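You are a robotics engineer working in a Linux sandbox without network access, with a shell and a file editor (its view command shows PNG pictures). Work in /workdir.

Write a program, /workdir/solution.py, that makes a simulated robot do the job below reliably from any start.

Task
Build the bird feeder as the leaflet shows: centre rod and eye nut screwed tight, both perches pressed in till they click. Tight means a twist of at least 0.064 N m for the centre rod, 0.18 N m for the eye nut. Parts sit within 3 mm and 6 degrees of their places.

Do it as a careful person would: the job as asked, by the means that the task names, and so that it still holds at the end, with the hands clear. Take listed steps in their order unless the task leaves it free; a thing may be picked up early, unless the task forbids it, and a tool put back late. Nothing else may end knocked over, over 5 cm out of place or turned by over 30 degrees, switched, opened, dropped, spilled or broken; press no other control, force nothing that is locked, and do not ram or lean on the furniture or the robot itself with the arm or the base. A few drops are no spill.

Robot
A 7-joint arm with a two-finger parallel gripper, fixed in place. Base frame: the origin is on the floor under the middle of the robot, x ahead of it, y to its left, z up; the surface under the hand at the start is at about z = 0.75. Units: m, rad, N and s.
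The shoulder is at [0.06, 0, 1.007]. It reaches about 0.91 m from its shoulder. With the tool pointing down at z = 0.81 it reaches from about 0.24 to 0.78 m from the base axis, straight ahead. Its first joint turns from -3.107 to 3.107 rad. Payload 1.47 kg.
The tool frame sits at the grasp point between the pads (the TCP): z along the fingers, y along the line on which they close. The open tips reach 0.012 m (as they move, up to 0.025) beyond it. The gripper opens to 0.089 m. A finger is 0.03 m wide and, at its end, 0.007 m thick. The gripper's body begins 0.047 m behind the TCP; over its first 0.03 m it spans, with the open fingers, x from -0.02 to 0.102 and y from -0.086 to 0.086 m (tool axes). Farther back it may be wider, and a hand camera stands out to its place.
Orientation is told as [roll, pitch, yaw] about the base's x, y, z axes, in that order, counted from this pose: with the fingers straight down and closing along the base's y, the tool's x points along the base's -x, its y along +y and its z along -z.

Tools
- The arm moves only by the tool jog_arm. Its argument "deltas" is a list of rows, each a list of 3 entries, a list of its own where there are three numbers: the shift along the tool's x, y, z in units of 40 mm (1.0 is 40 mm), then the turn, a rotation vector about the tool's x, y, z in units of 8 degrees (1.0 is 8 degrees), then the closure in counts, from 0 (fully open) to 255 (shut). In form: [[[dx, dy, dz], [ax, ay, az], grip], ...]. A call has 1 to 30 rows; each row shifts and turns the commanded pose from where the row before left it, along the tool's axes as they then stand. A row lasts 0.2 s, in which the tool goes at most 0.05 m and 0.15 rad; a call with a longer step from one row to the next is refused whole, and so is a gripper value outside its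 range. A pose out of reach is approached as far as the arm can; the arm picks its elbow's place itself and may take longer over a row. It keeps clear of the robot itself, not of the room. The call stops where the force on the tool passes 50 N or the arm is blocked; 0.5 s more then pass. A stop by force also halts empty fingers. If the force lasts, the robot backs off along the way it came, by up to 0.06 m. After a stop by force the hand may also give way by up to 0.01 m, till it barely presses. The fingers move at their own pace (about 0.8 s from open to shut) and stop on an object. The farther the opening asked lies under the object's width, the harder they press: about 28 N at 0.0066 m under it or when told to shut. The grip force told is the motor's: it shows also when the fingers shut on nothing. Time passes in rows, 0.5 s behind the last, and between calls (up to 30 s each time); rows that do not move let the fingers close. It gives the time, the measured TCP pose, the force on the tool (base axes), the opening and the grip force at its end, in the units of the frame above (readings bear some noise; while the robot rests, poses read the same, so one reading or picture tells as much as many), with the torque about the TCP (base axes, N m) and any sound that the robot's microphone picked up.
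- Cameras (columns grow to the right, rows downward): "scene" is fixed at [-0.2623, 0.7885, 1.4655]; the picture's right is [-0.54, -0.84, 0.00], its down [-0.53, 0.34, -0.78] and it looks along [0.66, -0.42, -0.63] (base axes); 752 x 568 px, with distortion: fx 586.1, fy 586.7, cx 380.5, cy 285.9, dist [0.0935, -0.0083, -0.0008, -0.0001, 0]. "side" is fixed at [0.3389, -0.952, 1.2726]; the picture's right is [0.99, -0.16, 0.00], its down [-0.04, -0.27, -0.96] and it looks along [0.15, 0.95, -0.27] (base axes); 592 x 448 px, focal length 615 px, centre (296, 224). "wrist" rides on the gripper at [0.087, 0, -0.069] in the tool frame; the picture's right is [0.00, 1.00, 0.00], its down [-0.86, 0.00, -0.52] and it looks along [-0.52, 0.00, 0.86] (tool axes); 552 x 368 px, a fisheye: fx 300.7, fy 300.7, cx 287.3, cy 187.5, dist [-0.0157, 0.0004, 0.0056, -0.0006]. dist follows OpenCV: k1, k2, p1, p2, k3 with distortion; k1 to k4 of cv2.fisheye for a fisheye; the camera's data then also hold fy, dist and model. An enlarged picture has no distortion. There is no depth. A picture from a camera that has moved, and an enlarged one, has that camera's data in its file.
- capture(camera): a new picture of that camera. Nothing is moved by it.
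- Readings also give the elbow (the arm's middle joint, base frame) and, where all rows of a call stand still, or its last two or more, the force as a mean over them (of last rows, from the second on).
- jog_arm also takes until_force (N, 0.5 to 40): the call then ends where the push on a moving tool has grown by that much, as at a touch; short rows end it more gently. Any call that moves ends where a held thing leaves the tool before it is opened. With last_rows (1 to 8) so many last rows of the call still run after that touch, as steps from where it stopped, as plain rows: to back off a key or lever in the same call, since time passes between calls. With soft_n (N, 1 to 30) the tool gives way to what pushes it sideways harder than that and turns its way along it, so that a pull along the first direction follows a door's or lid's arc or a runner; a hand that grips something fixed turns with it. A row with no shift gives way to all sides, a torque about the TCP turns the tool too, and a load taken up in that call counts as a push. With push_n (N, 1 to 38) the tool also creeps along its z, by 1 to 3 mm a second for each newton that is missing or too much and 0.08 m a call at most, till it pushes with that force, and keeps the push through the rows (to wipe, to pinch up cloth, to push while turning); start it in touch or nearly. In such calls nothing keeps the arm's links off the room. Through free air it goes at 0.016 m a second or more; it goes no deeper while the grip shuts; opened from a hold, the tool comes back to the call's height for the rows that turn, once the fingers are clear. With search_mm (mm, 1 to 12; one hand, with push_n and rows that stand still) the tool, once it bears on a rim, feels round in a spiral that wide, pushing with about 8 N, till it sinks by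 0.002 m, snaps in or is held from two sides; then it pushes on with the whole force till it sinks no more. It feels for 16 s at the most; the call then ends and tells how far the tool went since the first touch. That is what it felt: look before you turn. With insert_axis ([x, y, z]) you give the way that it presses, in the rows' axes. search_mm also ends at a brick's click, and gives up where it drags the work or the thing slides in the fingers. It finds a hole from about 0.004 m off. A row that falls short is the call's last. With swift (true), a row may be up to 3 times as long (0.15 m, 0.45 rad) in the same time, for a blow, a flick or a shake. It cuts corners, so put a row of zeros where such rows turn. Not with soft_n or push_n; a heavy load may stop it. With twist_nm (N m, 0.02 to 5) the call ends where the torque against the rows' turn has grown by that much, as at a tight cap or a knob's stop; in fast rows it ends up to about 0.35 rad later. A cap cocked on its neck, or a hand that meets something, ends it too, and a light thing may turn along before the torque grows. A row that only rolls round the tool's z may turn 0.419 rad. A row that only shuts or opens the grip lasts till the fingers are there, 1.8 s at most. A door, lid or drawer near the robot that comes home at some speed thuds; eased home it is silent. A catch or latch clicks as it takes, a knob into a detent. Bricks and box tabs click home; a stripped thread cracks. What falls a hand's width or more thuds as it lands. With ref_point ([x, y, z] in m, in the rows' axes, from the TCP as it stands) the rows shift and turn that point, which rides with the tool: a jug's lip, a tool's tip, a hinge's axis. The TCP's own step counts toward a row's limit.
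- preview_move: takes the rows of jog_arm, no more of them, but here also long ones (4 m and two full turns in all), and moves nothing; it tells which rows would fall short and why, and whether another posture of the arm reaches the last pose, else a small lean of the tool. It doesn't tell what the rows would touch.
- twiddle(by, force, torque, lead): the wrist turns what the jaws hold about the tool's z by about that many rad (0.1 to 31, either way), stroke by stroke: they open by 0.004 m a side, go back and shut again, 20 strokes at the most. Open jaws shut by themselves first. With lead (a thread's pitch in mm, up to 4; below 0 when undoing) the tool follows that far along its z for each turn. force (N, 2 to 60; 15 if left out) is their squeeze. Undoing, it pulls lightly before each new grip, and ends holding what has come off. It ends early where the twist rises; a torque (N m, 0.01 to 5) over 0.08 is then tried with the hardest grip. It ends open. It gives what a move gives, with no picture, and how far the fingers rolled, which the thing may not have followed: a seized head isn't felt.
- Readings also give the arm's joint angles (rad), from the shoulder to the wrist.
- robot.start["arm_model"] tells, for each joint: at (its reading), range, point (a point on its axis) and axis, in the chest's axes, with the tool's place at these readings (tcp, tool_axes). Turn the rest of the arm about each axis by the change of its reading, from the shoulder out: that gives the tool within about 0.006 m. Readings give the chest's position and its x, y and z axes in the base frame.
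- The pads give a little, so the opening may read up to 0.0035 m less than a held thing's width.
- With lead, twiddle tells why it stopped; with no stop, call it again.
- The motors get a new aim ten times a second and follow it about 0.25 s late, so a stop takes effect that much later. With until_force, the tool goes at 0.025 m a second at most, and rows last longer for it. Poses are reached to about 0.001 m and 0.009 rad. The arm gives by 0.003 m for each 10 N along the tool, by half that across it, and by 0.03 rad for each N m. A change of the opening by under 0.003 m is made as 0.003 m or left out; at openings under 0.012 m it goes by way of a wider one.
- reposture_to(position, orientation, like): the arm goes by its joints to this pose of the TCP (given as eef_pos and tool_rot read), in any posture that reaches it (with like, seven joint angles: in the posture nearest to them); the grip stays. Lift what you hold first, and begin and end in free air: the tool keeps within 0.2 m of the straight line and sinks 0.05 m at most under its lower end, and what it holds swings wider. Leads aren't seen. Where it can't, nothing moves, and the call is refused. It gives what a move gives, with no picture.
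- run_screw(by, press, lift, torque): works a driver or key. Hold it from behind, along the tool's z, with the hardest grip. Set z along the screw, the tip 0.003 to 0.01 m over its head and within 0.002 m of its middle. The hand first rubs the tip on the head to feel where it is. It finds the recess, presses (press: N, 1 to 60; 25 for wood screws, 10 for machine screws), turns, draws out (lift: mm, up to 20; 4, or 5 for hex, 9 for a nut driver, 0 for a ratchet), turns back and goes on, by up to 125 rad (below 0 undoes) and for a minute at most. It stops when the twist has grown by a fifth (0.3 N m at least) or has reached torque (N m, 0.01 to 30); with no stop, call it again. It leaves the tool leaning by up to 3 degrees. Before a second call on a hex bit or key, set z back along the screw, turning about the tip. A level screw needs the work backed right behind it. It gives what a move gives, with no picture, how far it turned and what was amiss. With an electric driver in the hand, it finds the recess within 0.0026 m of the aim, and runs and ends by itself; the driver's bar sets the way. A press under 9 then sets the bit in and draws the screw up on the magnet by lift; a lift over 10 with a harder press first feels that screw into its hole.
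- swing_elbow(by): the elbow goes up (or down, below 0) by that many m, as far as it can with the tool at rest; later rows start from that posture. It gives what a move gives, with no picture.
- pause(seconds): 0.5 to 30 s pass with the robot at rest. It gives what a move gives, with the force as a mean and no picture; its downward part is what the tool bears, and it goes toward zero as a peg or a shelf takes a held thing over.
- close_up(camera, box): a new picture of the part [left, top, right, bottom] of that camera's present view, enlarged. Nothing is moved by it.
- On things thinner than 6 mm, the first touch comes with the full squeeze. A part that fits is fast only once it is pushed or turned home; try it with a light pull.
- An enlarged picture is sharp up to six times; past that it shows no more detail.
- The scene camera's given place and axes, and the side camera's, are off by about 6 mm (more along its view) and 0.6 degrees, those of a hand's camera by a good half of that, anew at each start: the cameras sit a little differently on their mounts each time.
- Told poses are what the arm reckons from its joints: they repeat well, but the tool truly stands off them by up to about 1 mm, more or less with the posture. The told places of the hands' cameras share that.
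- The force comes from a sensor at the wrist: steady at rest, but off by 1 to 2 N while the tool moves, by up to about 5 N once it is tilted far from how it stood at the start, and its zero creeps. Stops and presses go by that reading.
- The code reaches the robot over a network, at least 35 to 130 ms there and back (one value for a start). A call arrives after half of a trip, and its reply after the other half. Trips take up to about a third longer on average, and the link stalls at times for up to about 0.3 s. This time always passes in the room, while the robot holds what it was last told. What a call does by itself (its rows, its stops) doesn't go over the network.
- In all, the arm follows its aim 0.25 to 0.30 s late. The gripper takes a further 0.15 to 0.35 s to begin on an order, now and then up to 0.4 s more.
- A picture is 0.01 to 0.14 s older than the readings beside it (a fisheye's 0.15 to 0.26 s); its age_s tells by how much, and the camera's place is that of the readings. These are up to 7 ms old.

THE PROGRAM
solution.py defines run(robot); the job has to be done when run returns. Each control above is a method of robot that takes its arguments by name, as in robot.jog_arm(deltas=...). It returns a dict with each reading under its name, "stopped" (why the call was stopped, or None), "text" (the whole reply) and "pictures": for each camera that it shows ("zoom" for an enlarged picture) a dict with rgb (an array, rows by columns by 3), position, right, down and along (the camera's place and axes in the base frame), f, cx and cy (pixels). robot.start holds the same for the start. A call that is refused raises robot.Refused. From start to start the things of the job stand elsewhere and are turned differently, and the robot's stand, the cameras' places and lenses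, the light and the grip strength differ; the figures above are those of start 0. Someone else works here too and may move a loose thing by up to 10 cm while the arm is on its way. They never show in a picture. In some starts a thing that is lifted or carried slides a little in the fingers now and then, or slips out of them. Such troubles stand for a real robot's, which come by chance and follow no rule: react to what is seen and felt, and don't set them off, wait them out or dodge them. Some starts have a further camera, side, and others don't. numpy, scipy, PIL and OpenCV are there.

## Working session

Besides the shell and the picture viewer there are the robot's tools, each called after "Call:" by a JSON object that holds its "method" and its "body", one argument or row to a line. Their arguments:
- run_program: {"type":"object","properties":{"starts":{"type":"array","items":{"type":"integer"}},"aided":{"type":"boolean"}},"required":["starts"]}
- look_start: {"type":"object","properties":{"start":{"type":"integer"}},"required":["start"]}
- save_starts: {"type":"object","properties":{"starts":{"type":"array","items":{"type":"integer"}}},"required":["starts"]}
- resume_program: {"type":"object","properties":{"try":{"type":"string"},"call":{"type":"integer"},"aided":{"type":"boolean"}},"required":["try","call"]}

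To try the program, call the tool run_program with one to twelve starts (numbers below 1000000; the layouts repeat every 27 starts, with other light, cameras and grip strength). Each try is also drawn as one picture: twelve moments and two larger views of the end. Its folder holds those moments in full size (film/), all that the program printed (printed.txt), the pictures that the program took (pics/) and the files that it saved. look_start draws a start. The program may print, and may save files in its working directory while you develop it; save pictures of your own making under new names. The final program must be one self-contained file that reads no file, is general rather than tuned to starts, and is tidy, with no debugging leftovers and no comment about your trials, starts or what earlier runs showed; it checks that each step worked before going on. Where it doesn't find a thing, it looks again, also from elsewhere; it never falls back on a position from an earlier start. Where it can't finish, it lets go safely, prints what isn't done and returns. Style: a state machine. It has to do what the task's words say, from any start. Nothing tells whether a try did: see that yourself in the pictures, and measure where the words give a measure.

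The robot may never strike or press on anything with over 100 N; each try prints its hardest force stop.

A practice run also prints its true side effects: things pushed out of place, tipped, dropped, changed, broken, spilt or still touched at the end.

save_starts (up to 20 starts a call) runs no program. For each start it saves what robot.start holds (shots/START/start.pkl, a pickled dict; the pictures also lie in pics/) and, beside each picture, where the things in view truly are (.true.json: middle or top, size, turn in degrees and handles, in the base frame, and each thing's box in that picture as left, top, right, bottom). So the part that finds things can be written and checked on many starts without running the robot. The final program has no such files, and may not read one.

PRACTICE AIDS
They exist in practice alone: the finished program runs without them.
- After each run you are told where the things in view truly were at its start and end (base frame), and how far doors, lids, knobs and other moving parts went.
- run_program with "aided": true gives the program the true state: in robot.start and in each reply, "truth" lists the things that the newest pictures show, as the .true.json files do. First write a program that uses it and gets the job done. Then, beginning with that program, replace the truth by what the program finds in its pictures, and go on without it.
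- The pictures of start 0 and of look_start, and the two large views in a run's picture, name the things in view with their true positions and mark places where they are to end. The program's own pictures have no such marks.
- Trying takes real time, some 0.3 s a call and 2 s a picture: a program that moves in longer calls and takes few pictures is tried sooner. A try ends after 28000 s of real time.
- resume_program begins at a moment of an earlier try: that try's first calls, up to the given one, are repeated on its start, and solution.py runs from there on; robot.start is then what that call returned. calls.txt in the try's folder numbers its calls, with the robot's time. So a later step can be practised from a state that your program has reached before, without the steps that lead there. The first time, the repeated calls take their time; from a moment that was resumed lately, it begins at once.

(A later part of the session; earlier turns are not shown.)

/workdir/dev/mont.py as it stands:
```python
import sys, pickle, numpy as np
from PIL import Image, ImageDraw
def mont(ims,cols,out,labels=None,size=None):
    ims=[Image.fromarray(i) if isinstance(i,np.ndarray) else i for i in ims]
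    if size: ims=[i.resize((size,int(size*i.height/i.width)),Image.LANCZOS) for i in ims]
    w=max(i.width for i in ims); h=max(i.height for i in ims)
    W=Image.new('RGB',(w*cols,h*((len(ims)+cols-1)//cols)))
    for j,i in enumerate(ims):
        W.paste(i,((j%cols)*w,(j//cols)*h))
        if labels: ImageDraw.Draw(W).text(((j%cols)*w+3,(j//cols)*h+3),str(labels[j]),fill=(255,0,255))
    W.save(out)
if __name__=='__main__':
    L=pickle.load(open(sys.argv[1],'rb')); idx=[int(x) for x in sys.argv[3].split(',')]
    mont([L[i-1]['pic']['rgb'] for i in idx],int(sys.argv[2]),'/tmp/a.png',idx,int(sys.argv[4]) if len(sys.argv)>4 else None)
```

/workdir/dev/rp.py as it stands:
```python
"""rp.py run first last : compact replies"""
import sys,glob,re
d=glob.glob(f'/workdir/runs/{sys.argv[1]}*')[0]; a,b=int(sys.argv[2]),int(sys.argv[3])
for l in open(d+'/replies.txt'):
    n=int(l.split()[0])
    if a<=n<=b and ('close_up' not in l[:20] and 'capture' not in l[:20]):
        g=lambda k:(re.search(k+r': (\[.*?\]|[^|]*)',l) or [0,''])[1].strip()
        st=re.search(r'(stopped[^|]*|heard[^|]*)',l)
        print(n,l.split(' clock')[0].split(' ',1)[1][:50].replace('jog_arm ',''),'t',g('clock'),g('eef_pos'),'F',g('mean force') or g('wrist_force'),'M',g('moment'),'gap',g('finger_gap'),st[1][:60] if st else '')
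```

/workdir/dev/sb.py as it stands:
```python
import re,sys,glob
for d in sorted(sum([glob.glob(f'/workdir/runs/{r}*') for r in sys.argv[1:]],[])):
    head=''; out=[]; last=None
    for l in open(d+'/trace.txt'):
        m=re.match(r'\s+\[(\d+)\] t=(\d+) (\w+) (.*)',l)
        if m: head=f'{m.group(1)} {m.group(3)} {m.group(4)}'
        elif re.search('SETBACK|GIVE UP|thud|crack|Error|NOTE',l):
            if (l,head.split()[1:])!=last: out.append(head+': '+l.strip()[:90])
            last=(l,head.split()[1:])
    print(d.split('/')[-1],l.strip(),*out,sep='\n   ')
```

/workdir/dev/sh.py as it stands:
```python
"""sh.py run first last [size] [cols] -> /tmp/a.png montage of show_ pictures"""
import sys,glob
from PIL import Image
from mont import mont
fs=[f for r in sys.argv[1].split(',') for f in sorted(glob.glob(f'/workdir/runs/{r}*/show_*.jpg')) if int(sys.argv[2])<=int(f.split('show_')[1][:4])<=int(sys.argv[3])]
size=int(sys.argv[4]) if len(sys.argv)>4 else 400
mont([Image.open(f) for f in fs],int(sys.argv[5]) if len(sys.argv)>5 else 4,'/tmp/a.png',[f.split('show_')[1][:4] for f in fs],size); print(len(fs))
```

Call:
{"method": "run_program", "body": {
  "starts": [7,9,15,16,17,18,20,21,22,23,25,26],
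  "aided": true
}}

```text
start 7: the program ran to its end; ended at 1378 s after 855 calls; force stops 0; side effects: none; picture: runs/024_start7/film.png
truly, at the start (base frame, m): seed wedge middle [0.28, 0.4, 0.78], turned 68.0 degrees; gable wall middle [0.194, 0.513, 0.82], turned -45.0 degrees; clear pane middle [0.289, 0.55, 0.796], turned -45.0 degrees; trough board middle [0.555, -0.025, 0.78], turned -45.0 degrees; seed cup middle [0.61, 0.313, 0.778], turned 93.0 degrees; gable wall middle [0.251, 0.456, 0.82], turned 135.0 degrees; clear pane middle [0.317, 0.578, 0.796], turned -45.0 degrees; trough board middle [0.583, 0.004, 0.78], turned -45.0 degrees; seed cup middle [0.527, 0.388, 0.778], turned 60.0 degrees; feeder roof middle [0.691, 0.153, 0.79], turned -45.0 degrees; centre rod middle [0.24, 0.332, 0.835], turned -45.0 degrees; perch middle [0.626, 0.032, 0.775], turned -45.0 degrees; perch middle [0.651, 0.057, 0.775], turned -45.0 degrees; eye nut middle [0.201, 0.303, 0.769], turned 28.0 degrees; feeder floor middle [0.438, 0.283, 0.778], turned -45.0 degrees; feeder project board middle [0.435, 0.279, 0.764], turned -45.0 degrees
truly, at the end (base frame, m): seed wedge middle [0.437, 0.282, 0.786], turned 135.0 degrees; gable wall middle [0.398, 0.322, 0.822], turned -45.0 degrees; clear pane middle [0.462, 0.306, 0.824], turned -45.0 degrees; trough board middle [0.396, 0.241, 0.782], turned 135.0 degrees; seed cup middle [0.504, 0.216, 0.784], turned 148.0 degrees; gable wall middle [0.477, 0.243, 0.822], turned 135.0 degrees; clear pane middle [0.414, 0.258, 0.824], turned -45.0 degrees; trough board middle [0.48, 0.324, 0.782], turned 135.0 degrees; seed cup middle [0.372, 0.349, 0.784], turned 147.0 degrees; feeder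 roof middle [0.437, 0.283, 0.872], turned -45.0 degrees; centre rod middle [0.438, 0.282, 0.842], turned -45.0 degrees; perch middle [0.378, 0.223, 0.793], turned -45.0 degrees; perch middle [0.497, 0.342, 0.793], turned -45.0 degrees; eye nut middle [0.438, 0.282, 0.925], turned -99.0 degrees; feeder floor middle [0.438, 0.282, 0.778], turned -45.0 degrees; feeder project board middle [0.435, 0.279, 0.764], turned -45.0 degrees
The bird feeder is built.

start 9: the program ran to its end; ended at 1375 s after 901 calls; force stops 0; side effects: none; picture: runs/024_start9/film.png
truly, at the start (base frame, m): seed wedge middle [0.182, 0.395, 0.78], turned -60.0 degrees; gable wall middle [0.088, 0.689, 0.82], turned -45.0 degrees; clear pane middle [0.182, 0.727, 0.796], turned -45.0 degrees; trough board middle [0.449, 0.152, 0.78], turned -45.0 degrees; seed cup middle [0.221, 0.283, 0.766], turned -40.0 degrees; gable wall middle [0.145, 0.633, 0.82], turned 135.0 degrees; clear pane middle [0.211, 0.755, 0.796], turned -45.0 degrees; trough board middle [0.477, 0.18, 0.78], turned -45.0 degrees; seed cup middle [0.513, 0.403, 0.778], turned 56.0 degrees; feeder roof middle [0.672, 0.344, 0.784], turned -55.0 degrees; centre rod middle [0.134, 0.509, 0.835], turned -45.0 degrees; perch middle [0.52, 0.209, 0.775], turned -45.0 degrees; perch middle [0.545, 0.234, 0.775], turned -45.0 degrees; eye nut middle [0.081, 0.503, 0.769], turned -62.0 degrees; feeder floor middle [0.332, 0.46, 0.778], turned -45.0 degrees; feeder project board middle [0.329, 0.456, 0.764], turned -45.0 degrees
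truly, at the end (base frame, m): seed wedge middle [0.333, 0.46, 0.786], turned -46.0 degrees; gable wall middle [0.291, 0.502, 0.823], turned -46.0 degrees; clear pane middle [0.358, 0.483, 0.817], turned -46.0 degrees; trough board middle [0.449, 0.152, 0.78], turned -45.0 degrees; seed cup middle [0.221, 0.283, 0.766], turned -40.0 degrees; gable wall middle [0.374, 0.416, 0.823], turned 134.0 degrees; clear pane middle [0.309, 0.435, 0.817], turned -46.0 degrees; trough board middle [0.478, 0.18, 0.78], turned -45.0 degrees; seed cup middle [0.513, 0.403, 0.778], turned 56.0 degrees; feeder roof middle [0.672, 0.344, 0.784], turned -55.0 degrees; centre rod middle [0.333, 0.459, 0.842], turned -61.0 degrees; perch middle [0.52, 0.209, 0.775], turned -45.0 degrees; perch middle [0.545, 0.234, 0.775], turned -45.0 degrees; eye nut middle [0.081, 0.503, 0.769], turned -62.0 degrees; feeder floor middle [0.333, 0.459, 0.778], turned -46.0 degrees; feeder project board middle [0.329, 0.456, 0.764], turned -45.0 degrees
Stopped at the first trough board: it does not go in.
Not done: first trough board, second trough board, first seed cup, second seed cup, first perch, second perch, roof, eye nut.

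start 15: the program ran to its end; ended at 1512 s after 966 calls; force stops 0; side effects: none; picture: runs/024_start15/film.png
truly, at the start (base frame, m): seed wedge middle [0.081, 0.585, 0.779], turned 131.0 degrees; gable wall middle [0.159, 0.548, 0.82], turned -45.0 degrees; clear pane middle [0.253, 0.585, 0.796], turned -45.0 degrees; trough board middle [0.52, 0.011, 0.78], turned -45.0 degrees; seed cup middle [0.605, 0.303, 0.778], turned 124.0 degrees; gable wall middle [0.216, 0.491, 0.82], turned 135.0 degrees; clear pane middle [0.281, 0.614, 0.796], turned -45.0 degrees; trough board middle [0.548, 0.039, 0.78], turned -45.0 degrees; seed cup middle [0.437, 0.13, 0.778], turned -42.0 degrees; feeder roof middle [0.689, 0.213, 0.784], turned 138.0 degrees; centre rod middle [0.205, 0.368, 0.835], turned -45.0 degrees; perch middle [0.59, 0.067, 0.775], turned -45.0 degrees; perch middle [0.616, 0.093, 0.775], turned -45.0 degrees; eye nut middle [0.436, 0.525, 0.76], turned -127.0 degrees; feeder floor middle [0.403, 0.318, 0.778], turned -45.0 degrees; feeder project board middle [0.4, 0.315, 0.764], turned -45.0 degrees
truly, at the end (base frame, m): seed wedge middle [0.081, 0.585, 0.779], turned 131.0 degrees; gable wall middle [0.159, 0.548, 0.82], turned -45.0 degrees; clear pane middle [0.253, 0.585, 0.796], turned -45.0 degrees; trough board middle [0.52, 0.011, 0.78], turned -45.0 degrees; seed cup middle [0.605, 0.303, 0.778], turned 124.0 degrees; gable wall middle [0.216, 0.492, 0.82], turned 135.0 degrees; clear pane middle [0.281, 0.614, 0.796], turned -45.0 degrees; trough board middle [0.548, 0.039, 0.78], turned -45.0 degrees; seed cup middle [0.437, 0.13, 0.778], turned -42.0 degrees; feeder roof middle [0.689, 0.213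, 0.784], turned 138.0 degrees; centre rod middle [0.285, 0.427, 0.768], turned 157.0 degrees; perch middle [0.59, 0.067, 0.775], turned -45.0 degrees; perch middle [0.616, 0.093, 0.775], turned -45.0 degrees; eye nut middle [0.436, 0.525, 0.76], turned -127.0 degrees
Stopped at the centre rod: it is not where it was.
Not done: centre rod, seed wedge, first gable wall, second gable wall, first pane, second pane, first trough board, second trough board, first seed cup, second seed cup, first perch, second perch, roof, eye nut.

start 16: the program ran to its end; ended at 901 s after 604 calls; force stops 0; side effects: none; picture: runs/024_start16/film.png
truly, at the start (base frame, m): seed wedge middle [0.075, 0.522, 0.78], turned 154.0 degrees; gable wall middle [0.159, 0.619, 0.82], turned -45.0 degrees; clear pane middle [0.253, 0.656, 0.796], turned -45.0 degrees; trough board middle [0.52, 0.081, 0.78], turned -45.0 degrees; seed cup middle [0.334, 0.272, 0.778], turned 108.0 degrees; gable wall middle [0.216, 0.562, 0.82], turned 135.0 degrees; clear pane middle [0.281, 0.684, 0.796], turned -45.0 degrees; trough board middle [0.548, 0.11, 0.78], turned -45.0 degrees; seed cup middle [0.421, 0.141, 0.778], turned -69.0 degrees; feeder roof middle [0.719, 0.218, 0.79], turned 43.0 degrees; centre rod middle [0.205, 0.438, 0.835], turned -45.0 degrees; perch middle [0.59, 0.138, 0.775], turned -45.0 degrees; perch middle [0.616, 0.163, 0.775], turned -45.0 degrees; eye nut middle [0.398, 0.603, 0.769], turned 25.0 degrees; feeder floor middle [0.403, 0.389, 0.778], turned -45.0 degrees; feeder project board middle [0.4, 0.385, 0.764], turned -45.0 degrees
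truly, at the end (base frame, m): seed wedge middle [0.402, 0.388, 0.786], turned 135.0 degrees; gable wall middle [0.363, 0.427, 0.822], turned -45.0 degrees; clear pane middle [0.427, 0.411, 0.824], turned 135.0 degrees; trough board middle [0.52, 0.081, 0.78], turned -45.0 degrees; seed cup middle [0.334, 0.271, 0.778], turned 108.0 degrees; gable wall middle [0.442, 0.348, 0.822], turned 135.0 degrees; clear pane middle [0.323, 0.489, 0.777], turned 45.0 degrees; trough board middle [0.548, 0.11, 0.78], turned -45.0 degrees; seed cup middle [0.421, 0.141, 0.778], turned -69.0 degrees; feeder roof middle [0.72, 0.218, 0.79], turned 43.0 degrees; centre rod middle [0.403, 0.388, 0.842], turned -44.0 degrees; perch middle [0.59, 0.138, 0.775], turned -45.0 degrees; perch middle [0.616, 0.163, 0.775], turned -45.0 degrees; eye nut middle [0.398, 0.603, 0.769], turned 25.0 degrees; feeder floor middle [0.403, 0.388, 0.778], turned -45.0 degrees; feeder project board middle [0.399, 0.385, 0.764], turned -45.0 degrees
Stopped at the second pane: it is not where it was.
Not done: second pane, first trough board, second trough board, first seed cup, second seed cup, first perch, second perch, roof, eye nut.

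start 17: the program ran to its end; ended at 1293 s after 804 calls; force stops 0; side effects: none; picture: runs/024_start17/film.png
truly, at the start (base frame, m): seed wedge middle [0.319, 0.337, 0.78], turned 103.0 degrees; gable wall middle [0.45, 0.325, 0.82], turned -90.0 degrees; clear pane middle [0.543, 0.285, 0.796], turned -90.0 degrees; trough board middle [0.325, -0.31, 0.78], turned -90.0 degrees; seed cup middle [0.296, -0.2, 0.778], turned -40.0 degrees; gable wall middle [0.45, 0.245, 0.82], turned 90.0 degrees; clear pane middle [0.583, 0.285, 0.796], turned -90.0 degrees; trough board middle [0.365, -0.31, 0.78], turned -90.0 degrees; seed cup middle [0.604, 0.045, 0.778], turned 39.0 degrees; feeder roof middle [0.597, -0.333, 0.79], turned -171.0 degrees; centre rod middle [0.355, 0.165, 0.835], turned -90.0 degrees; perch middle [0.415, -0.32, 0.775], turned -90.0 degrees; perch middle [0.451, -0.32, 0.775], turned -90.0 degrees; eye nut middle [0.568, 0.384, 0.769], turned 12.0 degrees
truly, at the end (base frame, m): seed wedge middle [0.459, -0.011, 0.786], turned -90.0 degrees; gable wall middle [0.459, 0.046, 0.822], turned -90.0 degrees; clear pane middle [0.492, -0.01, 0.824], turned -90.0 degrees; trough board middle [0.4, -0.01, 0.782], turned 90.0 degrees; seed cup middle [0.459, 0.083, 0.784], turned -149.0 degrees; gable wall middle [0.458, -0.067, 0.822], turned 90.0 degrees; clear pane middle [0.424, -0.01, 0.824], turned -90.0 degrees; trough board middle [0.518, -0.011, 0.782], turned 90.0 degrees; seed cup middle [0.458, -0.104, 0.784], turned 48.0 degrees; feeder roof middle [0.459, -0.01, 0.872], turned 90.0 degrees; centre rod middle [0.459, -0.01, 0.842], turned -91.0 degrees; perch middle [0.375, -0.01, 0.793], turned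 -90.0 degrees; perch middle [0.543, -0.01, 0.793], turned -90.0 degrees; eye nut middle [0.459, -0.01, 0.925], turned 31.0 degrees; feeder floor middle [0.459, -0.01, 0.778], turned -90.0 degrees; feeder project board middle [0.455, -0.01, 0.764], turned -90.0 degrees
The bird feeder is built.

start 18: the program ran to its end; ended at 1538 s after 936 calls; force stops 0; side effects: none; picture: runs/024_start18/film.png
truly, at the start (base frame, m): seed wedge middle [0.029, 0.525, 0.78], turned -128.0 degrees; gable wall middle [0.124, 0.583, 0.82], turned -45.0 degrees; clear pane middle [0.218, 0.621, 0.796], turned -45.0 degrees; trough board middle [0.484, 0.046, 0.78], turned -45.0 degrees; seed cup middle [0.491, 0.223, 0.778], turned 50.0 degrees; gable wall middle [0.18, 0.527, 0.82], turned 135.0 degrees; clear pane middle [0.246, 0.649, 0.796], turned -45.0 degrees; trough board middle [0.513, 0.074, 0.78], turned -45.0 degrees; seed cup middle [0.294, 0.225, 0.778], turned 71.0 degrees; feeder roof middle [0.703, 0.231, 0.79], turned 24.0 degrees; centre rod middle [0.17, 0.403, 0.835], turned -45.0 degrees; perch middle [0.555, 0.103, 0.775], turned -45.0 degrees; perch middle [0.581, 0.128, 0.775], turned -45.0 degrees; eye nut middle [0.571, 0.359, 0.769], turned -166.0 degrees; feeder floor middle [0.368, 0.354, 0.778], turned -45.0 degrees; feeder project board middle [0.364, 0.35, 0.764], turned -45.0 degrees
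truly, at the end (base frame, m): seed wedge middle [0.367, 0.352, 0.786], turned -45.0 degrees; gable wall middle [0.327, 0.392, 0.822], turned -45.0 degrees; clear pane middle [0.39, 0.377, 0.824], turned -45.0 degrees; trough board middle [0.325, 0.311, 0.782], turned 135.0 degrees; seed cup middle [0.433, 0.286, 0.784], turned 121.0 degrees; gable wall middle [0.406, 0.313, 0.822], turned 135.0 degrees; clear pane middle [0.343, 0.328, 0.824], turned -45.0 degrees; trough board middle [0.409, 0.394, 0.782], turned 135.0 degrees; seed cup middle [0.301, 0.419, 0.784], turned -98.0 degrees; feeder roof middle [0.367, 0.352, 0.872], turned -45.0 degrees; centre rod middle [0.367, 0.353, 0.842], turned -75.0 degrees; perch middle [0.308, 0.293, 0.793], turned -45.0 degrees; perch middle [0.427, 0.412, 0.793], turned -45.0 degrees; eye nut middle [0.367, 0.353, 0.925], turned -116.0 degrees; feeder floor middle [0.367, 0.353, 0.778], turned -45.0 degrees; feeder project board middle [0.364, 0.35, 0.764], turned -45.0 degrees
The bird feeder is built.

start 20: the program ran to its end; ended at 1302 s after 818 calls; force stops 0; side effects: none; picture: runs/024_start20/film.png
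truly, at the start (base frame, m): seed wedge middle [0.357, 0.407, 0.78], turned -60.0 degrees; gable wall middle [0.5, 0.375, 0.82], turned -90.0 degrees; clear pane middle [0.593, 0.335, 0.796], turned -90.0 degrees; trough board middle [0.375, -0.26, 0.78], turned -90.0 degrees; seed cup middle [0.371, -0.148, 0.778], turned 74.0 degrees; gable wall middle [0.5, 0.295, 0.82], turned 90.0 degrees; clear pane middle [0.633, 0.335, 0.796], turned -90.0 degrees; trough board middle [0.415, -0.26, 0.78], turned -90.0 degrees; seed cup middle [0.367, -0.077, 0.778], turned -68.0 degrees; feeder roof middle [0.643, -0.305, 0.784], turned 74.0 degrees; centre rod middle [0.405, 0.215, 0.835], turned -90.0 degrees; perch middle [0.465, -0.27, 0.775], turned -90.0 degrees; perch middle [0.501, -0.27, 0.775], turned -90.0 degrees; eye nut middle [0.348, 0.143, 0.769], turned -165.0 degrees; feeder floor middle [0.51, 0.04, 0.778], turned -90.0 degrees; feeder project board middle [0.505, 0.04, 0.764], turned -90.0 degrees
truly, at the end (base frame, m): seed wedge middle [0.51, 0.04, 0.786], turned -91.0 degrees; gable wall middle [0.511, 0.096, 0.822], turned -90.0 degrees; clear pane middle [0.544, 0.04, 0.824], turned -91.0 degrees; trough board middle [0.451, 0.041, 0.782], turned 89.0 degrees; seed cup middle [0.512, 0.133, 0.784], turned -72.0 degrees; gable wall middle [0.51, -0.016, 0.822], turned 89.0 degrees; clear pane middle [0.476, 0.041, 0.824], turned -91.0 degrees; trough board middle [0.569, 0.039, 0.782], turned 89.0 degrees; seed cup middle [0.509, -0.054, 0.784], turned -10.0 degrees; feeder roof middle [0.51, 0.04, 0.872], turned 89.0 degrees; centre rod middle [0.51, 0.04, 0.842], turned 46.0 degrees; perch middle [0.426, 0.041, 0.793], turned -91.0 degrees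; perch middle [0.594, 0.039, 0.793], turned -91.0 degrees; eye nut middle [0.51, 0.04, 0.925], turned 20.0 degrees; feeder floor middle [0.51, 0.04, 0.778], turned -91.0 degrees; feeder project board middle [0.505, 0.04, 0.764], turned -90.0 degrees
The bird feeder is built.

start 21: the program ran to its end; ended at 918 s after 573 calls; force stops 0; side effects: none; picture: runs/024_start21/film.png
truly, at the start (base frame, m): seed wedge middle [0.067, 0.483, 0.78], turned 76.0 degrees; gable wall middle [0.159, 0.548, 0.82], turned -45.0 degrees; clear pane middle [0.253, 0.585, 0.796], turned -45.0 degrees; trough board middle [0.52, 0.011, 0.78], turned -45.0 degrees; seed cup middle [0.62, 0.22, 0.778], turned 138.0 degrees; gable wall middle [0.216, 0.491, 0.82], turned 135.0 degrees; clear pane middle [0.281, 0.614, 0.796], turned -45.0 degrees; trough board middle [0.548, 0.039, 0.78], turned -45.0 degrees; seed cup middle [0.353, 0.185, 0.778], turned -136.0 degrees; feeder roof middle [0.735, 0.131, 0.79], turned 123.0 degrees; centre rod middle [0.205, 0.368, 0.835], turned -45.0 degrees; perch middle [0.59, 0.067, 0.775], turned -45.0 degrees; perch middle [0.616, 0.093, 0.775], turned -45.0 degrees; eye nut middle [0.194, 0.663, 0.769], turned 106.0 degrees; feeder floor middle [0.403, 0.318, 0.778], turned -45.0 degrees; feeder project board middle [0.4, 0.315, 0.764], turned -45.0 degrees
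truly, at the end (base frame, m): seed wedge middle [0.067, 0.483, 0.78], turned 76.0 degrees; gable wall middle [0.159, 0.548, 0.82], turned -45.0 degrees; clear pane middle [0.253, 0.585, 0.796], turned -45.0 degrees; trough board middle [0.52, 0.011, 0.78], turned -45.0 degrees; seed cup middle [0.62, 0.22, 0.778], turned 138.0 degrees; gable wall middle [0.216, 0.491, 0.82], turned 135.0 degrees; clear pane middle [0.281, 0.614, 0.796], turned -45.0 degrees; trough board middle [0.548, 0.039, 0.78], turned -45.0 degrees; seed cup middle [0.353, 0.185, 0.778], turned -136.0 degrees; feeder roof middle [0.735, 0.131, 0.79], turned 123.0 degrees; centre rod middle [0.336, 0.336, 0.853], turned -69.0 degrees; perch middle [0.59, 0.067, 0.775], turned -45.0 degrees; perch middle [0.616, 0.093, 0.775], turned -45.0 degrees; eye nut middle [0.194, 0.663, 0.769], turned 106.0 degrees
Stopped at the centre rod: reposture_to was refused: it found no way there; nothing moved.
Not done: centre rod, seed wedge, first gable wall, second gable wall, first pane, second pane, first trough board, second trough board, first seed cup, second seed cup, first perch, second perch, roof, eye nut.

start 22: the program ran to its end; ended at 1152 s after 719 calls; force stops 0; side effects: none; picture: runs/024_start22/film.png
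truly, at the start (base frame, m): seed wedge middle [0.032, 0.452, 0.78], turned 132.0 degrees; gable wall middle [0.159, 0.548, 0.82], turned -45.0 degrees; clear pane middle [0.253, 0.585, 0.796], turned -45.0 degrees; trough board middle [0.52, 0.011, 0.78], turned -45.0 degrees; seed cup middle [0.576, 0.366, 0.778], turned -121.0 degrees; gable wall middle [0.216, 0.491, 0.82], turned 135.0 degrees; clear pane middle [0.281, 0.614, 0.796], turned -45.0 degrees; trough board middle [0.548, 0.039, 0.78], turned -45.0 degrees; seed cup middle [0.503, -0.07, 0.766], turned -44.0 degrees; feeder roof middle [0.721, 0.214, 0.79], turned 43.0 degrees; centre rod middle [0.205, 0.368, 0.835], turned -45.0 degrees; perch middle [0.59, 0.067, 0.775], turned -45.0 degrees; perch middle [0.616, 0.093, 0.775], turned -45.0 degrees; eye nut middle [0.126, 0.335, 0.761], turned -169.0 degrees; feeder floor middle [0.403, 0.318, 0.778], turned -45.0 degrees; feeder project board middle [0.4, 0.315, 0.764], turned -45.0 degrees
truly, at the end (base frame, m): seed wedge middle [0.403, 0.318, 0.786], turned -45.0 degrees; gable wall middle [0.363, 0.358, 0.822], turned -45.0 degrees; clear pane middle [0.426, 0.344, 0.824], turned -45.0 degrees; trough board middle [0.361, 0.277, 0.782], turned 135.0 degrees; seed cup middle [0.469, 0.253, 0.784], turned -153.0 degrees; gable wall middle [0.443, 0.279, 0.822], turned 135.0 degrees; clear pane middle [0.378, 0.295, 0.824], turned -45.0 degrees; trough board middle [0.444, 0.36, 0.782], turned 135.0 degrees; seed cup middle [0.336, 0.385, 0.784], turned 31.0 degrees; feeder roof middle [0.402, 0.319, 0.873], turned -45.0 degrees; centre rod middle [0.402, 0.318, 0.842], turned -51.0 degrees; perch middle [0.343, 0.259, 0.793], turned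 -45.0 degrees; perch middle [0.462, 0.378, 0.793], turned -45.0 degrees; eye nut middle [0.124, 0.335, 0.76], turned -168.0 degrees; feeder project board middle [0.4, 0.315, 0.764], turned -45.0 degrees; feeder floor middle [0.402, 0.318, 0.778], turned -45.0 degrees
Stopped at the eye nut: no grip was found.
Not done: eye nut.

start 23: the program ran to its end; ended at 1118 s after 684 calls; force stops 0; side effects: none; picture: runs/024_start23/film.png
truly, at the start (base frame, m): seed wedge middle [0.221, 0.303, 0.78], turned -59.0 degrees; gable wall middle [0.124, 0.583, 0.82], turned -45.0 degrees; clear pane middle [0.218, 0.621, 0.796], turned -45.0 degrees; trough board middle [0.484, 0.046, 0.78], turned -45.0 degrees; seed cup middle [0.267, 0.192, 0.771], turned 69.0 degrees; gable wall middle [0.18, 0.527, 0.82], turned 135.0 degrees; clear pane middle [0.246, 0.649, 0.796], turned -45.0 degrees; trough board middle [0.513, 0.074, 0.78], turned -45.0 degrees; seed cup middle [0.578, -0.005, 0.778], turned -95.0 degrees; feeder roof middle [0.668, 0.213, 0.79], turned 36.0 degrees; centre rod middle [0.17, 0.403, 0.835], turned -45.0 degrees; perch middle [0.555, 0.103, 0.775], turned -45.0 degrees; perch middle [0.581, 0.128, 0.775], turned -45.0 degrees; eye nut middle [0.431, 0.482, 0.769], turned 150.0 degrees; feeder floor middle [0.368, 0.354, 0.778], turned -45.0 degrees; feeder project board middle [0.364, 0.35, 0.764], turned -45.0 degrees
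truly, at the end (base frame, m): seed wedge middle [0.367, 0.354, 0.786], turned 134.0 degrees; gable wall middle [0.328, 0.394, 0.822], turned -45.0 degrees; clear pane middle [0.391, 0.378, 0.824], turned -45.0 degrees; trough board middle [0.325, 0.312, 0.782], turned -45.0 degrees; seed cup middle [0.433, 0.286, 0.784], turned 21.0 degrees; gable wall middle [0.407, 0.314, 0.822], turned 134.0 degrees; clear pane middle [0.342, 0.33, 0.824], turned -45.0 degrees; trough board middle [0.41, 0.395, 0.782], turned -45.0 degrees; seed cup middle [0.301, 0.42, 0.784], turned -79.0 degrees; feeder roof middle [0.368, 0.353, 0.873], turned 135.0 degrees; centre rod middle [0.367, 0.354, 0.842], turned -45.0 degrees; perch middle [0.307, 0.295, 0.793], turned -45.0 degrees; perch middle [0.427, 0.413, 0.793], turned -45.0 degrees; eye nut middle [0.431, 0.482, 0.769], turned 150.0 degrees; feeder leaflet middle [0.519, 0.673, 0.883], turned -55.0 degrees; feeder floor middle [0.367, 0.354, 0.778], turned -45.0 degrees
Stopped at the eye nut: no grip was found.
Not done: eye nut.

start 25: the program ran to its end; ended at 504 s after 296 calls; force stops 0; side effects: none; picture: runs/024_start25/film.png
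truly, at the start (base frame, m): seed wedge middle [0.03, 0.536, 0.78], turned 159.0 degrees; gable wall middle [0.159, 0.619, 0.82], turned -45.0 degrees; clear pane middle [0.253, 0.656, 0.796], turned -45.0 degrees; trough board middle [0.52, 0.081, 0.78], turned -45.0 degrees; seed cup middle [0.416, 0.171, 0.778], turned 13.0 degrees; gable wall middle [0.216, 0.562, 0.82], turned 135.0 degrees; clear pane middle [0.281, 0.684, 0.796], turned -45.0 degrees; trough board middle [0.548, 0.11, 0.78], turned -45.0 degrees; seed cup middle [0.589, 0.428, 0.778], turned 48.0 degrees; feeder roof middle [0.64, 0.296, 0.79], turned -30.0 degrees; centre rod middle [0.205, 0.438, 0.835], turned -45.0 degrees; perch middle [0.59, 0.138, 0.775], turned -45.0 degrees; perch middle [0.616, 0.163, 0.775], turned -45.0 degrees; eye nut middle [0.061, 0.608, 0.769], turned -116.0 degrees; feeder floor middle [0.403, 0.389, 0.778], turned -45.0 degrees; feeder project board middle [0.4, 0.385, 0.764], turned -45.0 degrees
truly, at the end (base frame, m): seed wedge middle [0.403, 0.388, 0.786], turned 135.0 degrees; gable wall middle [0.154, 0.624, 0.821], turned -45.0 degrees; clear pane middle [0.253, 0.656, 0.796], turned -45.0 degrees; trough board middle [0.52, 0.081, 0.78], turned -45.0 degrees; seed cup middle [0.416, 0.171, 0.778], turned 13.0 degrees; gable wall middle [0.206, 0.605, 0.813], turned 130.0 degrees; clear pane middle [0.281, 0.684, 0.796], turned -45.0 degrees; trough board middle [0.548, 0.11, 0.78], turned -45.0 degrees; seed cup middle [0.589, 0.428, 0.778], turned 48.0 degrees; feeder roof middle [0.64, 0.296, 0.79], turned -30.0 degrees; centre rod middle [0.403, 0.389, 0.842], turned -44.0 degrees; perch middle [0.59, 0.138, 0.775], turned -45.0 degrees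; perch middle [0.616, 0.163, 0.775], turned -45.0 degrees; eye nut middle [0.061, 0.608, 0.769], turned -116.0 degrees
Stopped at the first gable wall: no grip was found.
Not done: first gable wall, second gable wall, first pane, second pane, first trough board, second trough board, first seed cup, second seed cup, first perch, second perch, roof, eye nut.

start 26: the program ran to its end; ended at 500 s after 265 calls; force stops 0; side effects: none; picture: runs/024_start26/film.png
truly, at the start (base frame, m): seed wedge middle [0.144, 0.443, 0.78], turned 59.0 degrees; gable wall middle [0.23, 0.548, 0.82], turned -45.0 degrees; clear pane middle [0.324, 0.585, 0.796], turned -45.0 degrees; trough board middle [0.59, 0.011, 0.78], turned -45.0 degrees; seed cup middle [0.367, 0.194, 0.778], turned 78.0 degrees; gable wall middle [0.286, 0.491, 0.82], turned 135.0 degrees; clear pane middle [0.352, 0.614, 0.796], turned -45.0 degrees; trough board middle [0.619, 0.039, 0.78], turned -45.0 degrees; seed cup middle [0.53, 0.486, 0.778], turned 144.0 degrees; feeder roof middle [0.756, 0.17, 0.79], turned 49.0 degrees; centre rod middle [0.276, 0.368, 0.835], turned -45.0 degrees; perch middle [0.661, 0.067, 0.775], turned -45.0 degrees; perch middle [0.687, 0.093, 0.775], turned -45.0 degrees; eye nut middle [0.423, 0.537, 0.769], turned 82.0 degrees
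truly, at the end (base frame, m): seed wedge middle [0.474, 0.317, 0.786], turned -45.0 degrees; gable wall middle [0.23, 0.548, 0.82], turned -45.0 degrees; clear pane middle [0.324, 0.586, 0.796], turned -45.0 degrees; trough board middle [0.59, 0.011, 0.78], turned -45.0 degrees; seed cup middle [0.367, 0.194, 0.778], turned 78.0 degrees; gable wall middle [0.286, 0.491, 0.82], turned 135.0 degrees; clear pane middle [0.352, 0.614, 0.796], turned -45.0 degrees; trough board middle [0.619, 0.039, 0.78], turned -45.0 degrees; seed cup middle [0.53, 0.486, 0.778], turned 144.0 degrees; feeder roof middle [0.756, 0.17, 0.79], turned 49.0 degrees; centre rod middle [0.474, 0.317, 0.842], turned -45.0 degrees; perch middle [0.661, 0.067, 0.775], turned -45.0 degrees; perch middle [0.687, 0.093, 0.775], turned -45.0 degrees; eye nut middle [0.423, 0.537, 0.769], turned 82.0 degrees; feeder floor middle [0.474, 0.317, 0.778], turned -45.0 degrees; feeder project board middle [0.47, 0.315, 0.764], turned -45.0 degrees
Stopped at the seed wedge: no grip was found.
Not done: seed wedge, first gable wall, second gable wall, first pane, second pane, first trough board, second trough board, first seed cup, second seed cup, first perch, second perch, roof, eye nut.
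```

```bash
cd /workdir/dev; python sb.py 024 | cut -c1-150 | awk '{c[$0]++; if (c[$0]<2) print}' | head -170
```

```text
024_start15
   end 1511.50
   62 carry centre rod: SETBACK it slipped out of the fingers
   65 search centre rod: SETBACK it is not to be seen
   197 locate centre rod: SETBACK it is not where it was
   205 search centre rod: SETBACK it is not to be seen
   344 locate centre rod: SETBACK it is not where it was
   352 search centre rod: SETBACK it is not to be seen
   500 locate centre rod: SETBACK it is not where it was
   525 search centre rod: SETBACK it is not to be seen
   658 locate centre rod: SETBACK it is not where it was
   723 search centre rod: SETBACK it is not to be seen
   832 locate centre rod: SETBACK it is not where it was
   842 search centre rod: SETBACK it is not to be seen
   958 locate centre rod: SETBACK it is not where it was
   964 give_up centre rod: GIVE UP
024_start16
   end 901.00
   307 carry second pane: heard: thud
   307 carry second pane: SETBACK it slipped out of the fingers
   310 search second pane: SETBACK it is not to be seen
   339 locate second pane: SETBACK it is not where it was
   347 search second pane: SETBACK it is not to be seen
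   373 locate second pane: SETBACK it is not where it was
   382 search second pane: SETBACK it is not to be seen
   411 locate second pane: SETBACK it is not where it was
   419 search second pane: SETBACK it is not to be seen
   455 locate second pane: SETBACK it is not where it was
   467 search second pane: SETBACK it is not to be seen
   498 locate second pane: SETBACK it is not where it was
   506 search second pane: SETBACK it is not to be seen
   549 locate second pane: SETBACK it is not where it was
   563 search second pane: SETBACK it is not to be seen
   596 locate second pane: SETBACK it is not where it was
   602 give_up second pane: GIVE UP
024_start17
   end 1292.90
024_start18
   end 1538.30
   17 touch_floor : SETBACK the floor is not where it was seen
024_start20
   end 1301.90
   56 take centre rod: SETBACK it has moved
024_start21
   end 917.70
   65 search centre rod: SETBACK reposture_to was refused: it found no way there; nothing moved
   327 locate centre rod: SETBACK it is not where it was
   497 locate centre rod: SETBACK reposture_to was refused: it found no way there; nothing moved
   571 give_up centre rod: GIVE UP
024_start22
   end 1151.50
   660 take eye nut: SETBACK no grip was found
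   717 give_up eye nut: GIVE UP
024_start23
   end 1118.00
   144 take seed wedge: SETBACK it has moved
   624 take eye nut: SETBACK no grip was found
   682 give_up eye nut: GIVE UP
024_start25
   end 503.80
   0 calibrate : SETBACK the floor is not seen well enough
   221 carry first gable wall: SETBACK it slipped out of the fingers
   241 take first gable wall: SETBACK no grip was found
   294 give_up first gable wall: GIVE UP
024_start26
   end 499.60
   182 check seed wedge: SETBACK it does not sit in its place
   214 take seed wedge: SETBACK no grip was found
   263 give_up seed wedge: GIVE UP
024_start7
   end 1377.80
   53 take centre rod: SETBACK it has moved
   253 lift second gable wall: NOTE put back
   512 check first seed cup: SETBACK it does not sit in its place
   559 check second seed cup: SETBACK it does not sit in its place
024_start9
   end 1375.20
   350 check second pane: SETBACK it does not sit in its place
   619 tilt_in first trough board: SETBACK it does not go in
   760 carry first trough board: SETBACK it meets something on its way down
   788 tilt_in first trough board: SETBACK it does not go in
   822 carry first trough board: SETBACK it meets something on its way down
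   841 tilt_in first trough board: SETBACK it does not go in
   893 give_up first trough board: GIVE UP
```

```bash
cd /workdir/runs/024_start9; awk '/\[2[4-9][0-9]\]|\[3[0-7][0-9]\]/{p=1} /\[38[0-9]\]/{p=0} p' trace.txt | cut -c1-200 | head -90
```

```text
    [242] t=440 lift second gable wall
    in hand 0.70 0.71 599.28 [ 0.01 -0.14 -0.17] [-0.61 -0.   -0.05 -0.   -0.02  0.  ] TRUE [-0.1 -0.3  0.3] tilt 0/0
    [247] t=443 carry second gable wall
    [250] t=450 line_up second gable wall
    floor 0.93 260.97 [-0.04 -0.02  0.01 -0.   -0.01 -0.01]
    in hand 0.82 0.81 539.28 [-0.   -0.25 -0.31] [-0.4  -0.   -0.76  0.    0.14  0.  ] TRUE [-0.1 -0.9  0.7] tilt 0/0
    [255] t=451 tilt_in second gable wall
    stage 12.06 [ 1.93  2.87 12.68  3.42 -7.94 -0.01] [0.  0.2 0.4] 12.00 
    stage 11.82 [ 0.3   0.68 12.51  3.99 -8.22 -0.11] [ 3.4  1.4 -0.8] 12.00 
    stage 9.36 [-0.53  0.38  9.37  0.31 -0.21 -0.15] [3.1 0.6 1.6] 12.00 
    down 0.07 [-0.46  0.41  0.07  0.03 -0.04 -0.09] [1.2 0.6 0.7] 12.00 
    [260] t=458 release second gable wall
    [262] t=462 check second gable wall
    check 3 0.71 848.00 [-0.74  0.13  0.6  -0.13  0.23  0.1 ] TRUE [-0.5 -0.4  0.1] tilt 0/0
    [267] t=466 choose second gable wall
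    [267] t=466 locate first pane
    seen at 0.84
    moved [-0.08 -2.54  0.75  0.   -0.    0.53] TRUE [-0.4 -0.1 -0.5] tilt 0/0
    [273] t=478 take first pane
    plan 1.38 True [ 7.38  0.   46.51] [-0.41  0.   -0.91] 0.00 [0. 0. 1.]
    hover 0.81 [ 0.75  0.25 -0.03 -0.05  0.06 -0.43]
    gap 3.20 [-0.16 -0.22  0.36] [-0.19 -0.46  0.67  0.25 -0.21  0.01] None
    [279] t=489 lift first pane
    in hand 0.77 0.63 300.95 [-0.19 -0.13 -0.25] [-5.21  0.   13.21 -0.    0.59 -0.  ] TRUE [-0.8  1.  -0.2] tilt 0/0
    [284] t=492 carry first pane
    [288] t=500 line_up first pane
    floor 0.94 403.69 [ 0.1   0.2  -0.14 -0.    0.02  0.04]
    in hand 0.84 0.80 266.00 [-0.04 -0.28 -0.31] [-0.09  0.   -0.38 -0.    0.76 -0.  ] TRUE [-0.1  1.6 -0.4] tilt 0/0
    [293] t=501 slide_in first pane
    down 0.45 [-0.68 -0.29  0.45  0.13  0.16  0.02] [-1.7  2.2  2.5] 3.20 
    [303] t=515 release first pane
    [305] t=518 check first pane
    check 3 0.64 201.00 [ 0.    0.63 -1.75  0.16  3.63 -0.63] TRUE [-0.2  1.4 -4. ] tilt 6/0
    [311] t=525 choose first pane
    [311] t=525 locate second pane
    seen at 0.88
    moved [-0.54 -2.33  0.77  0.01 -0.    0.45] TRUE [ 0.5  0.2 -0.6] tilt 0/0
    [317] t=538 take second pane
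    plan 1.99 True [ 7.38  0.   46.51] [-0.41  0.   -0.91] 0.00 [0. 0. 1.]
    hover 0.81 [ 0.82  0.15 -0.03 -0.06  0.07 -0.38]
    gap 3.20 [-0.32 -0.48  0.4 ] [ 0.8  -0.46  0.62  0.12 -0.2  -0.34] None
    [325] t=553 lift second pane
    in hand 0.78 0.79 307.95 [ 0.01 -0.14 -0.26] [ 0.76  0.   -1.   -0.   -0.14 -0.  ] TRUE [ 0.2  1.2 -0.6] tilt 0/0
    [330] t=556 carry second pane
    [333] t=563 line_up second pane
    floor 0.91 336.94 [-0.04  0.14  0.03 -0.01  0.   -0.02]
    in hand 0.90 0.90 254.00 [ 0.   -0.28 -0.34] [-0.11  0.    0.69 -0.   -0.09 -0.  ] TRUE [ 0.2  1.7 -1. ] tilt 0/0
    [338] t=564 slide_in second pane
    down 0.51 [-1.03 -0.37  0.51 -0.18  0.66  0.12] [-2.4  0.4  3.4] 2.80 
    [348] t=578 release second pane
    [350] t=581 check second pane
    check 3 0.90 256.00 [-0.    1.14 -5.03  0.09  6.28  0.12] TRUE [ 0.3  1.5 -5. ] tilt 6/0
    check 4 0.89 378.00 [-0.    1.13 -5.06  0.04  6.17  0.05] TRUE [ 0.3  1.5 -5. ] tilt 6/0
    check 5 0.88 537.00 [ 0.    0.71 -4.53 -0.03  6.49  0.35] TRUE [ 0.3  1.5 -5. ] tilt 6/0
    check 6 0.87 641.00 [ 0.    0.57 -4.27 -0.02  6.51  0.31] TRUE [ 0.3  1.5 -5. ] tilt 6/0
    SETBACK it does not sit in its place
    [371] t=628 recover second pane
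    [373] t=632 locate second pane
    seen at 0.97
    moved [ 0.56  0.22 -0.12  0.14  0.08 -0.06] TRUE [-0.3  0.8 -0.5] tilt 6/7
    [379] t=640 take second pane
    plan 1.44 True [12.35  0.   53.33] [-0.21  0.   -0.98] 0.00 [0. 0. 1.]
    hover 0.93 [-0.02  0.31  0.   -0.11  0.1   0.17]
    gap 3.20 [-0.05  0.2   0.49] [-0.09  0.83 -0.23 -0.2   0.08 -0.26] None
```

View /workdir/runs/024_start9/film.png

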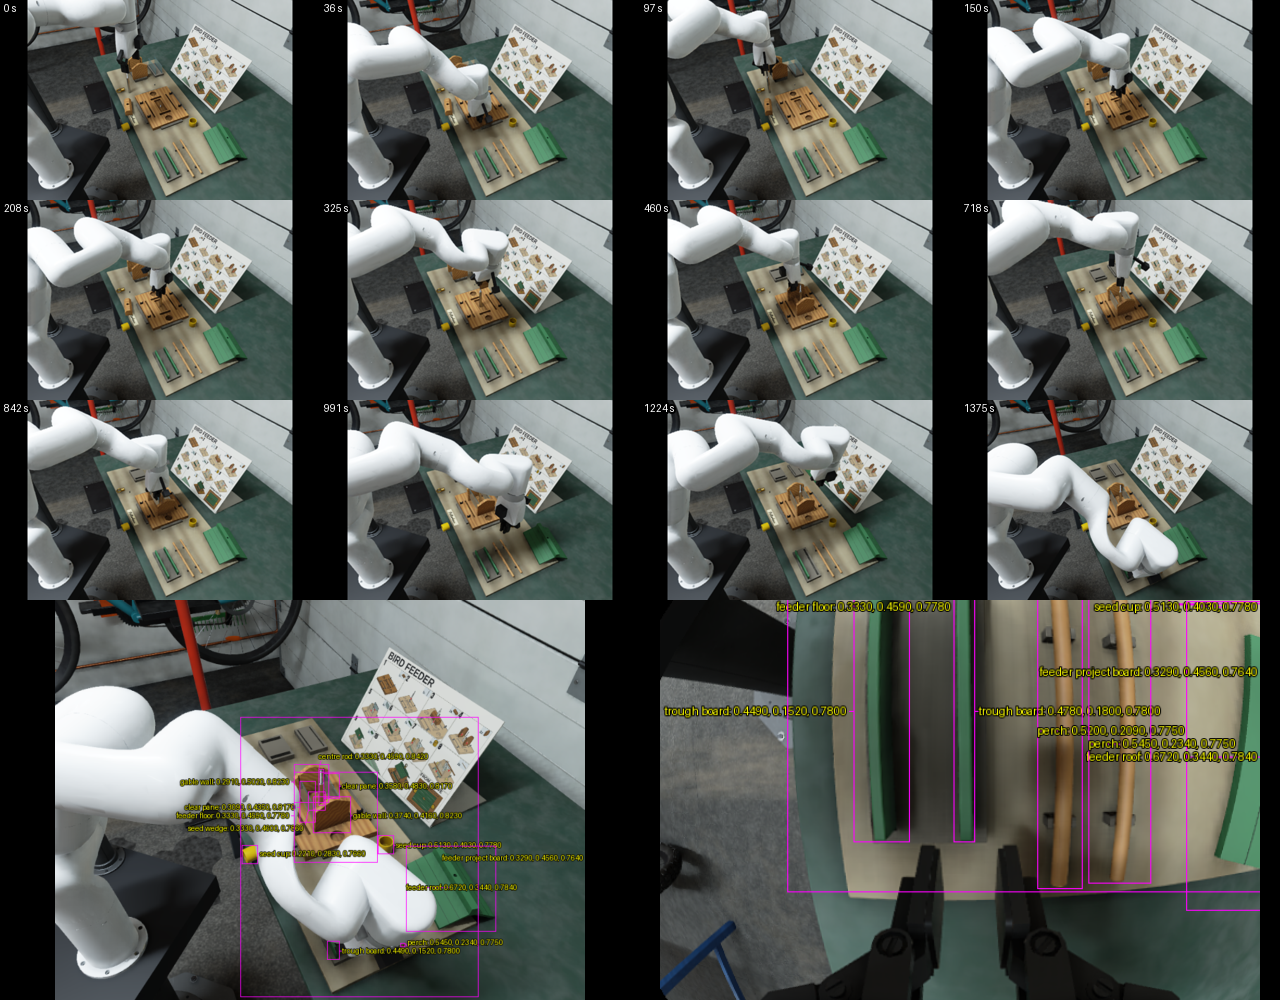

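```bash
cd /workdir/dev; python sh.py 024_start9 260 372 430 4; python rp.py 024_start9 293 305; python rp.py 024_start9 255 262;  grep -n "gable wall" /workdir/runs/024_start9/trace.txt | head -3; awk '/tilt_in first gable/{p=1} /locate second gable/{p=0} p' /workdir/runs/024_start9/trace.txt | cut -c1-180
```

```text
12
294 {'until_force': 4} 4 t 503.6 [0.3731, 0.4726, 0.9362] F [0.2, 0.1, 0.0] M [0.0, -0.03, 0.03] gap 0.0028 
295 {'until_force': 4} 2 t 504.7 [0.3729, 0.4723, 0.9317] F [0.3, 0.0, 0.1] M [0.01, 0.0, 0.03] gap 0.0028 
296 {'until_force': 4} 1 t 505.6 [0.3702, 0.4699, 0.9313] F [0.3, 0.1, 0.1] M [0.0, 0.0, 0.04] gap 0.0028 
297 {'until_force': 4} 1 t 506.5 [0.3702, 0.47, 0.928] F [0.3, 0.1, 0.0] M [0.01, 0.01, 0.03] gap 0.0028 
298 {'until_force': 4} 1 t 507.3 [0.3743, 0.4687, 0.9285] F [0.1, 0.2, 0.0] M [-0.02, -0.03, 0.03] gap 0.0028 
299 {'until_force': 4} 1 t 508.2 [0.3722, 0.4699, 0.927] F [0.1, 0.2, 0.1] M [-0.02, -0.04, 0.03] gap 0.0028 
300 {'until_force': 4} 1 t 509.1 [0.3706, 0.4701, 0.9265] F [0.2, 0.1, 0.0] M [0.0, 0.0, 0.03] gap 0.0028 
301 {'until_force': 4} 1 t 509.9 [0.3699, 0.4716, 0.9242] F [-0.1, -0.2, 0.1] M [0.02, 0.0, 0.04] gap 0.0028 
302 {'until_force': 4} 2 t 511.0 [0.368, 0.4728, 0.9196] F [0.0, 0.1, 0.2] M [-0.02, -0.04, 0.04] gap 0.0028 
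303 {'until_force': 5} 15 t 514.8 [0.3676, 0.4728, 0.863] F [-1.7, 2.2, 2.5] M [0.27, 0.15, 0.13] gap 0.0032 
304 {} 1 t 516.5 [0.3691, 0.472, 0.8619] F [-0.73, 0.5, 1.13] M [0.0, -0.02, 0.02] gap 0.006 
305 {} 5 t 518.2 [0.3689, 0.4719, 0.8923] F [0.2, 0.1, 0.3] M [0.01, -0.01, 0.02] gap 0.006 
256 {'until_force': 6} 4 t 453.2 [0.2682, 0.4947, 0.8917] F [0.4, 0.1, -0.1] M [0.0, 0.06, 0.03] gap 0.012 
257 {'until_force': 6} 2 t 454.3 [0.268, 0.4945, 0.8837] F [0.0, 0.2, 0.4] M [-0.01, 0.07, 0.03] gap 0.012 
258 {'until_force': 10} 2 t 455.3 [0.2642, 0.4938, 0.8832] F [3.4, 1.4, -0.8] M [0.1, -0.27, 0.06] gap 0.012 
259 {'until_force': 10} 5 t 457.0 [0.2783, 0.4885, 0.8826] F [3.1, 0.6, 1.6] M [0.0, -0.26, 0.07] gap 0.012 
260 {'until_force': 6} 3 t 458.3 [0.279, 0.4886, 0.8734] F [1.2, 0.6, 0.7] M [0.04, -0.06, 0.05] gap 0.012 
261 {} 1 t 460.0 [0.2791, 0.4883, 0.8725] F [0.38, 0.11, 0.47] M [0.01, 0.01, 0.03] gap 0.016 
262 {} 5 t 461.7 [0.2788, 0.488, 0.9026] F [0.4, 0.2, 0.2] M [-0.02, 0.04, 0.02] gap 0.016 
70:    [192] t=359 locate first gable wall
73:    [198] t=371 take first gable wall
77:    [203] t=380 lift first gable wall
    [216] t=392 tilt_in first gable wall
    stage 12.53 [-2.65 -3.09 13.17 -3.27  8.25  0.12] [ 0.3 -0.1  1.6] 12.00 
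    stage 10.51 [ 0.93  0.45 11.17 -3.45  8.37  0.1 ] [-0.8  0.5 -0.6] 12.00 
    stage 8.01 [ 1.65  0.63  8.   -0.05  0.18 -0.05] [ 0.3  0.1 -0.3] 12.00 
    down 0.27 [ 0.48  0.18  0.27  0.07  0.01 -0.05] [ 1.4 -0.3  2.5] 12.00 
    [221] t=399 release first gable wall
    [223] t=403 check first gable wall
    check 3 0.73 756.00 [ 0.1  -0.19  0.5  -0.1   0.22 -0.09] TRUE [-0.1 -0.2 -0.1] tilt 0/0
    [229] t=412 choose first gable wall
```

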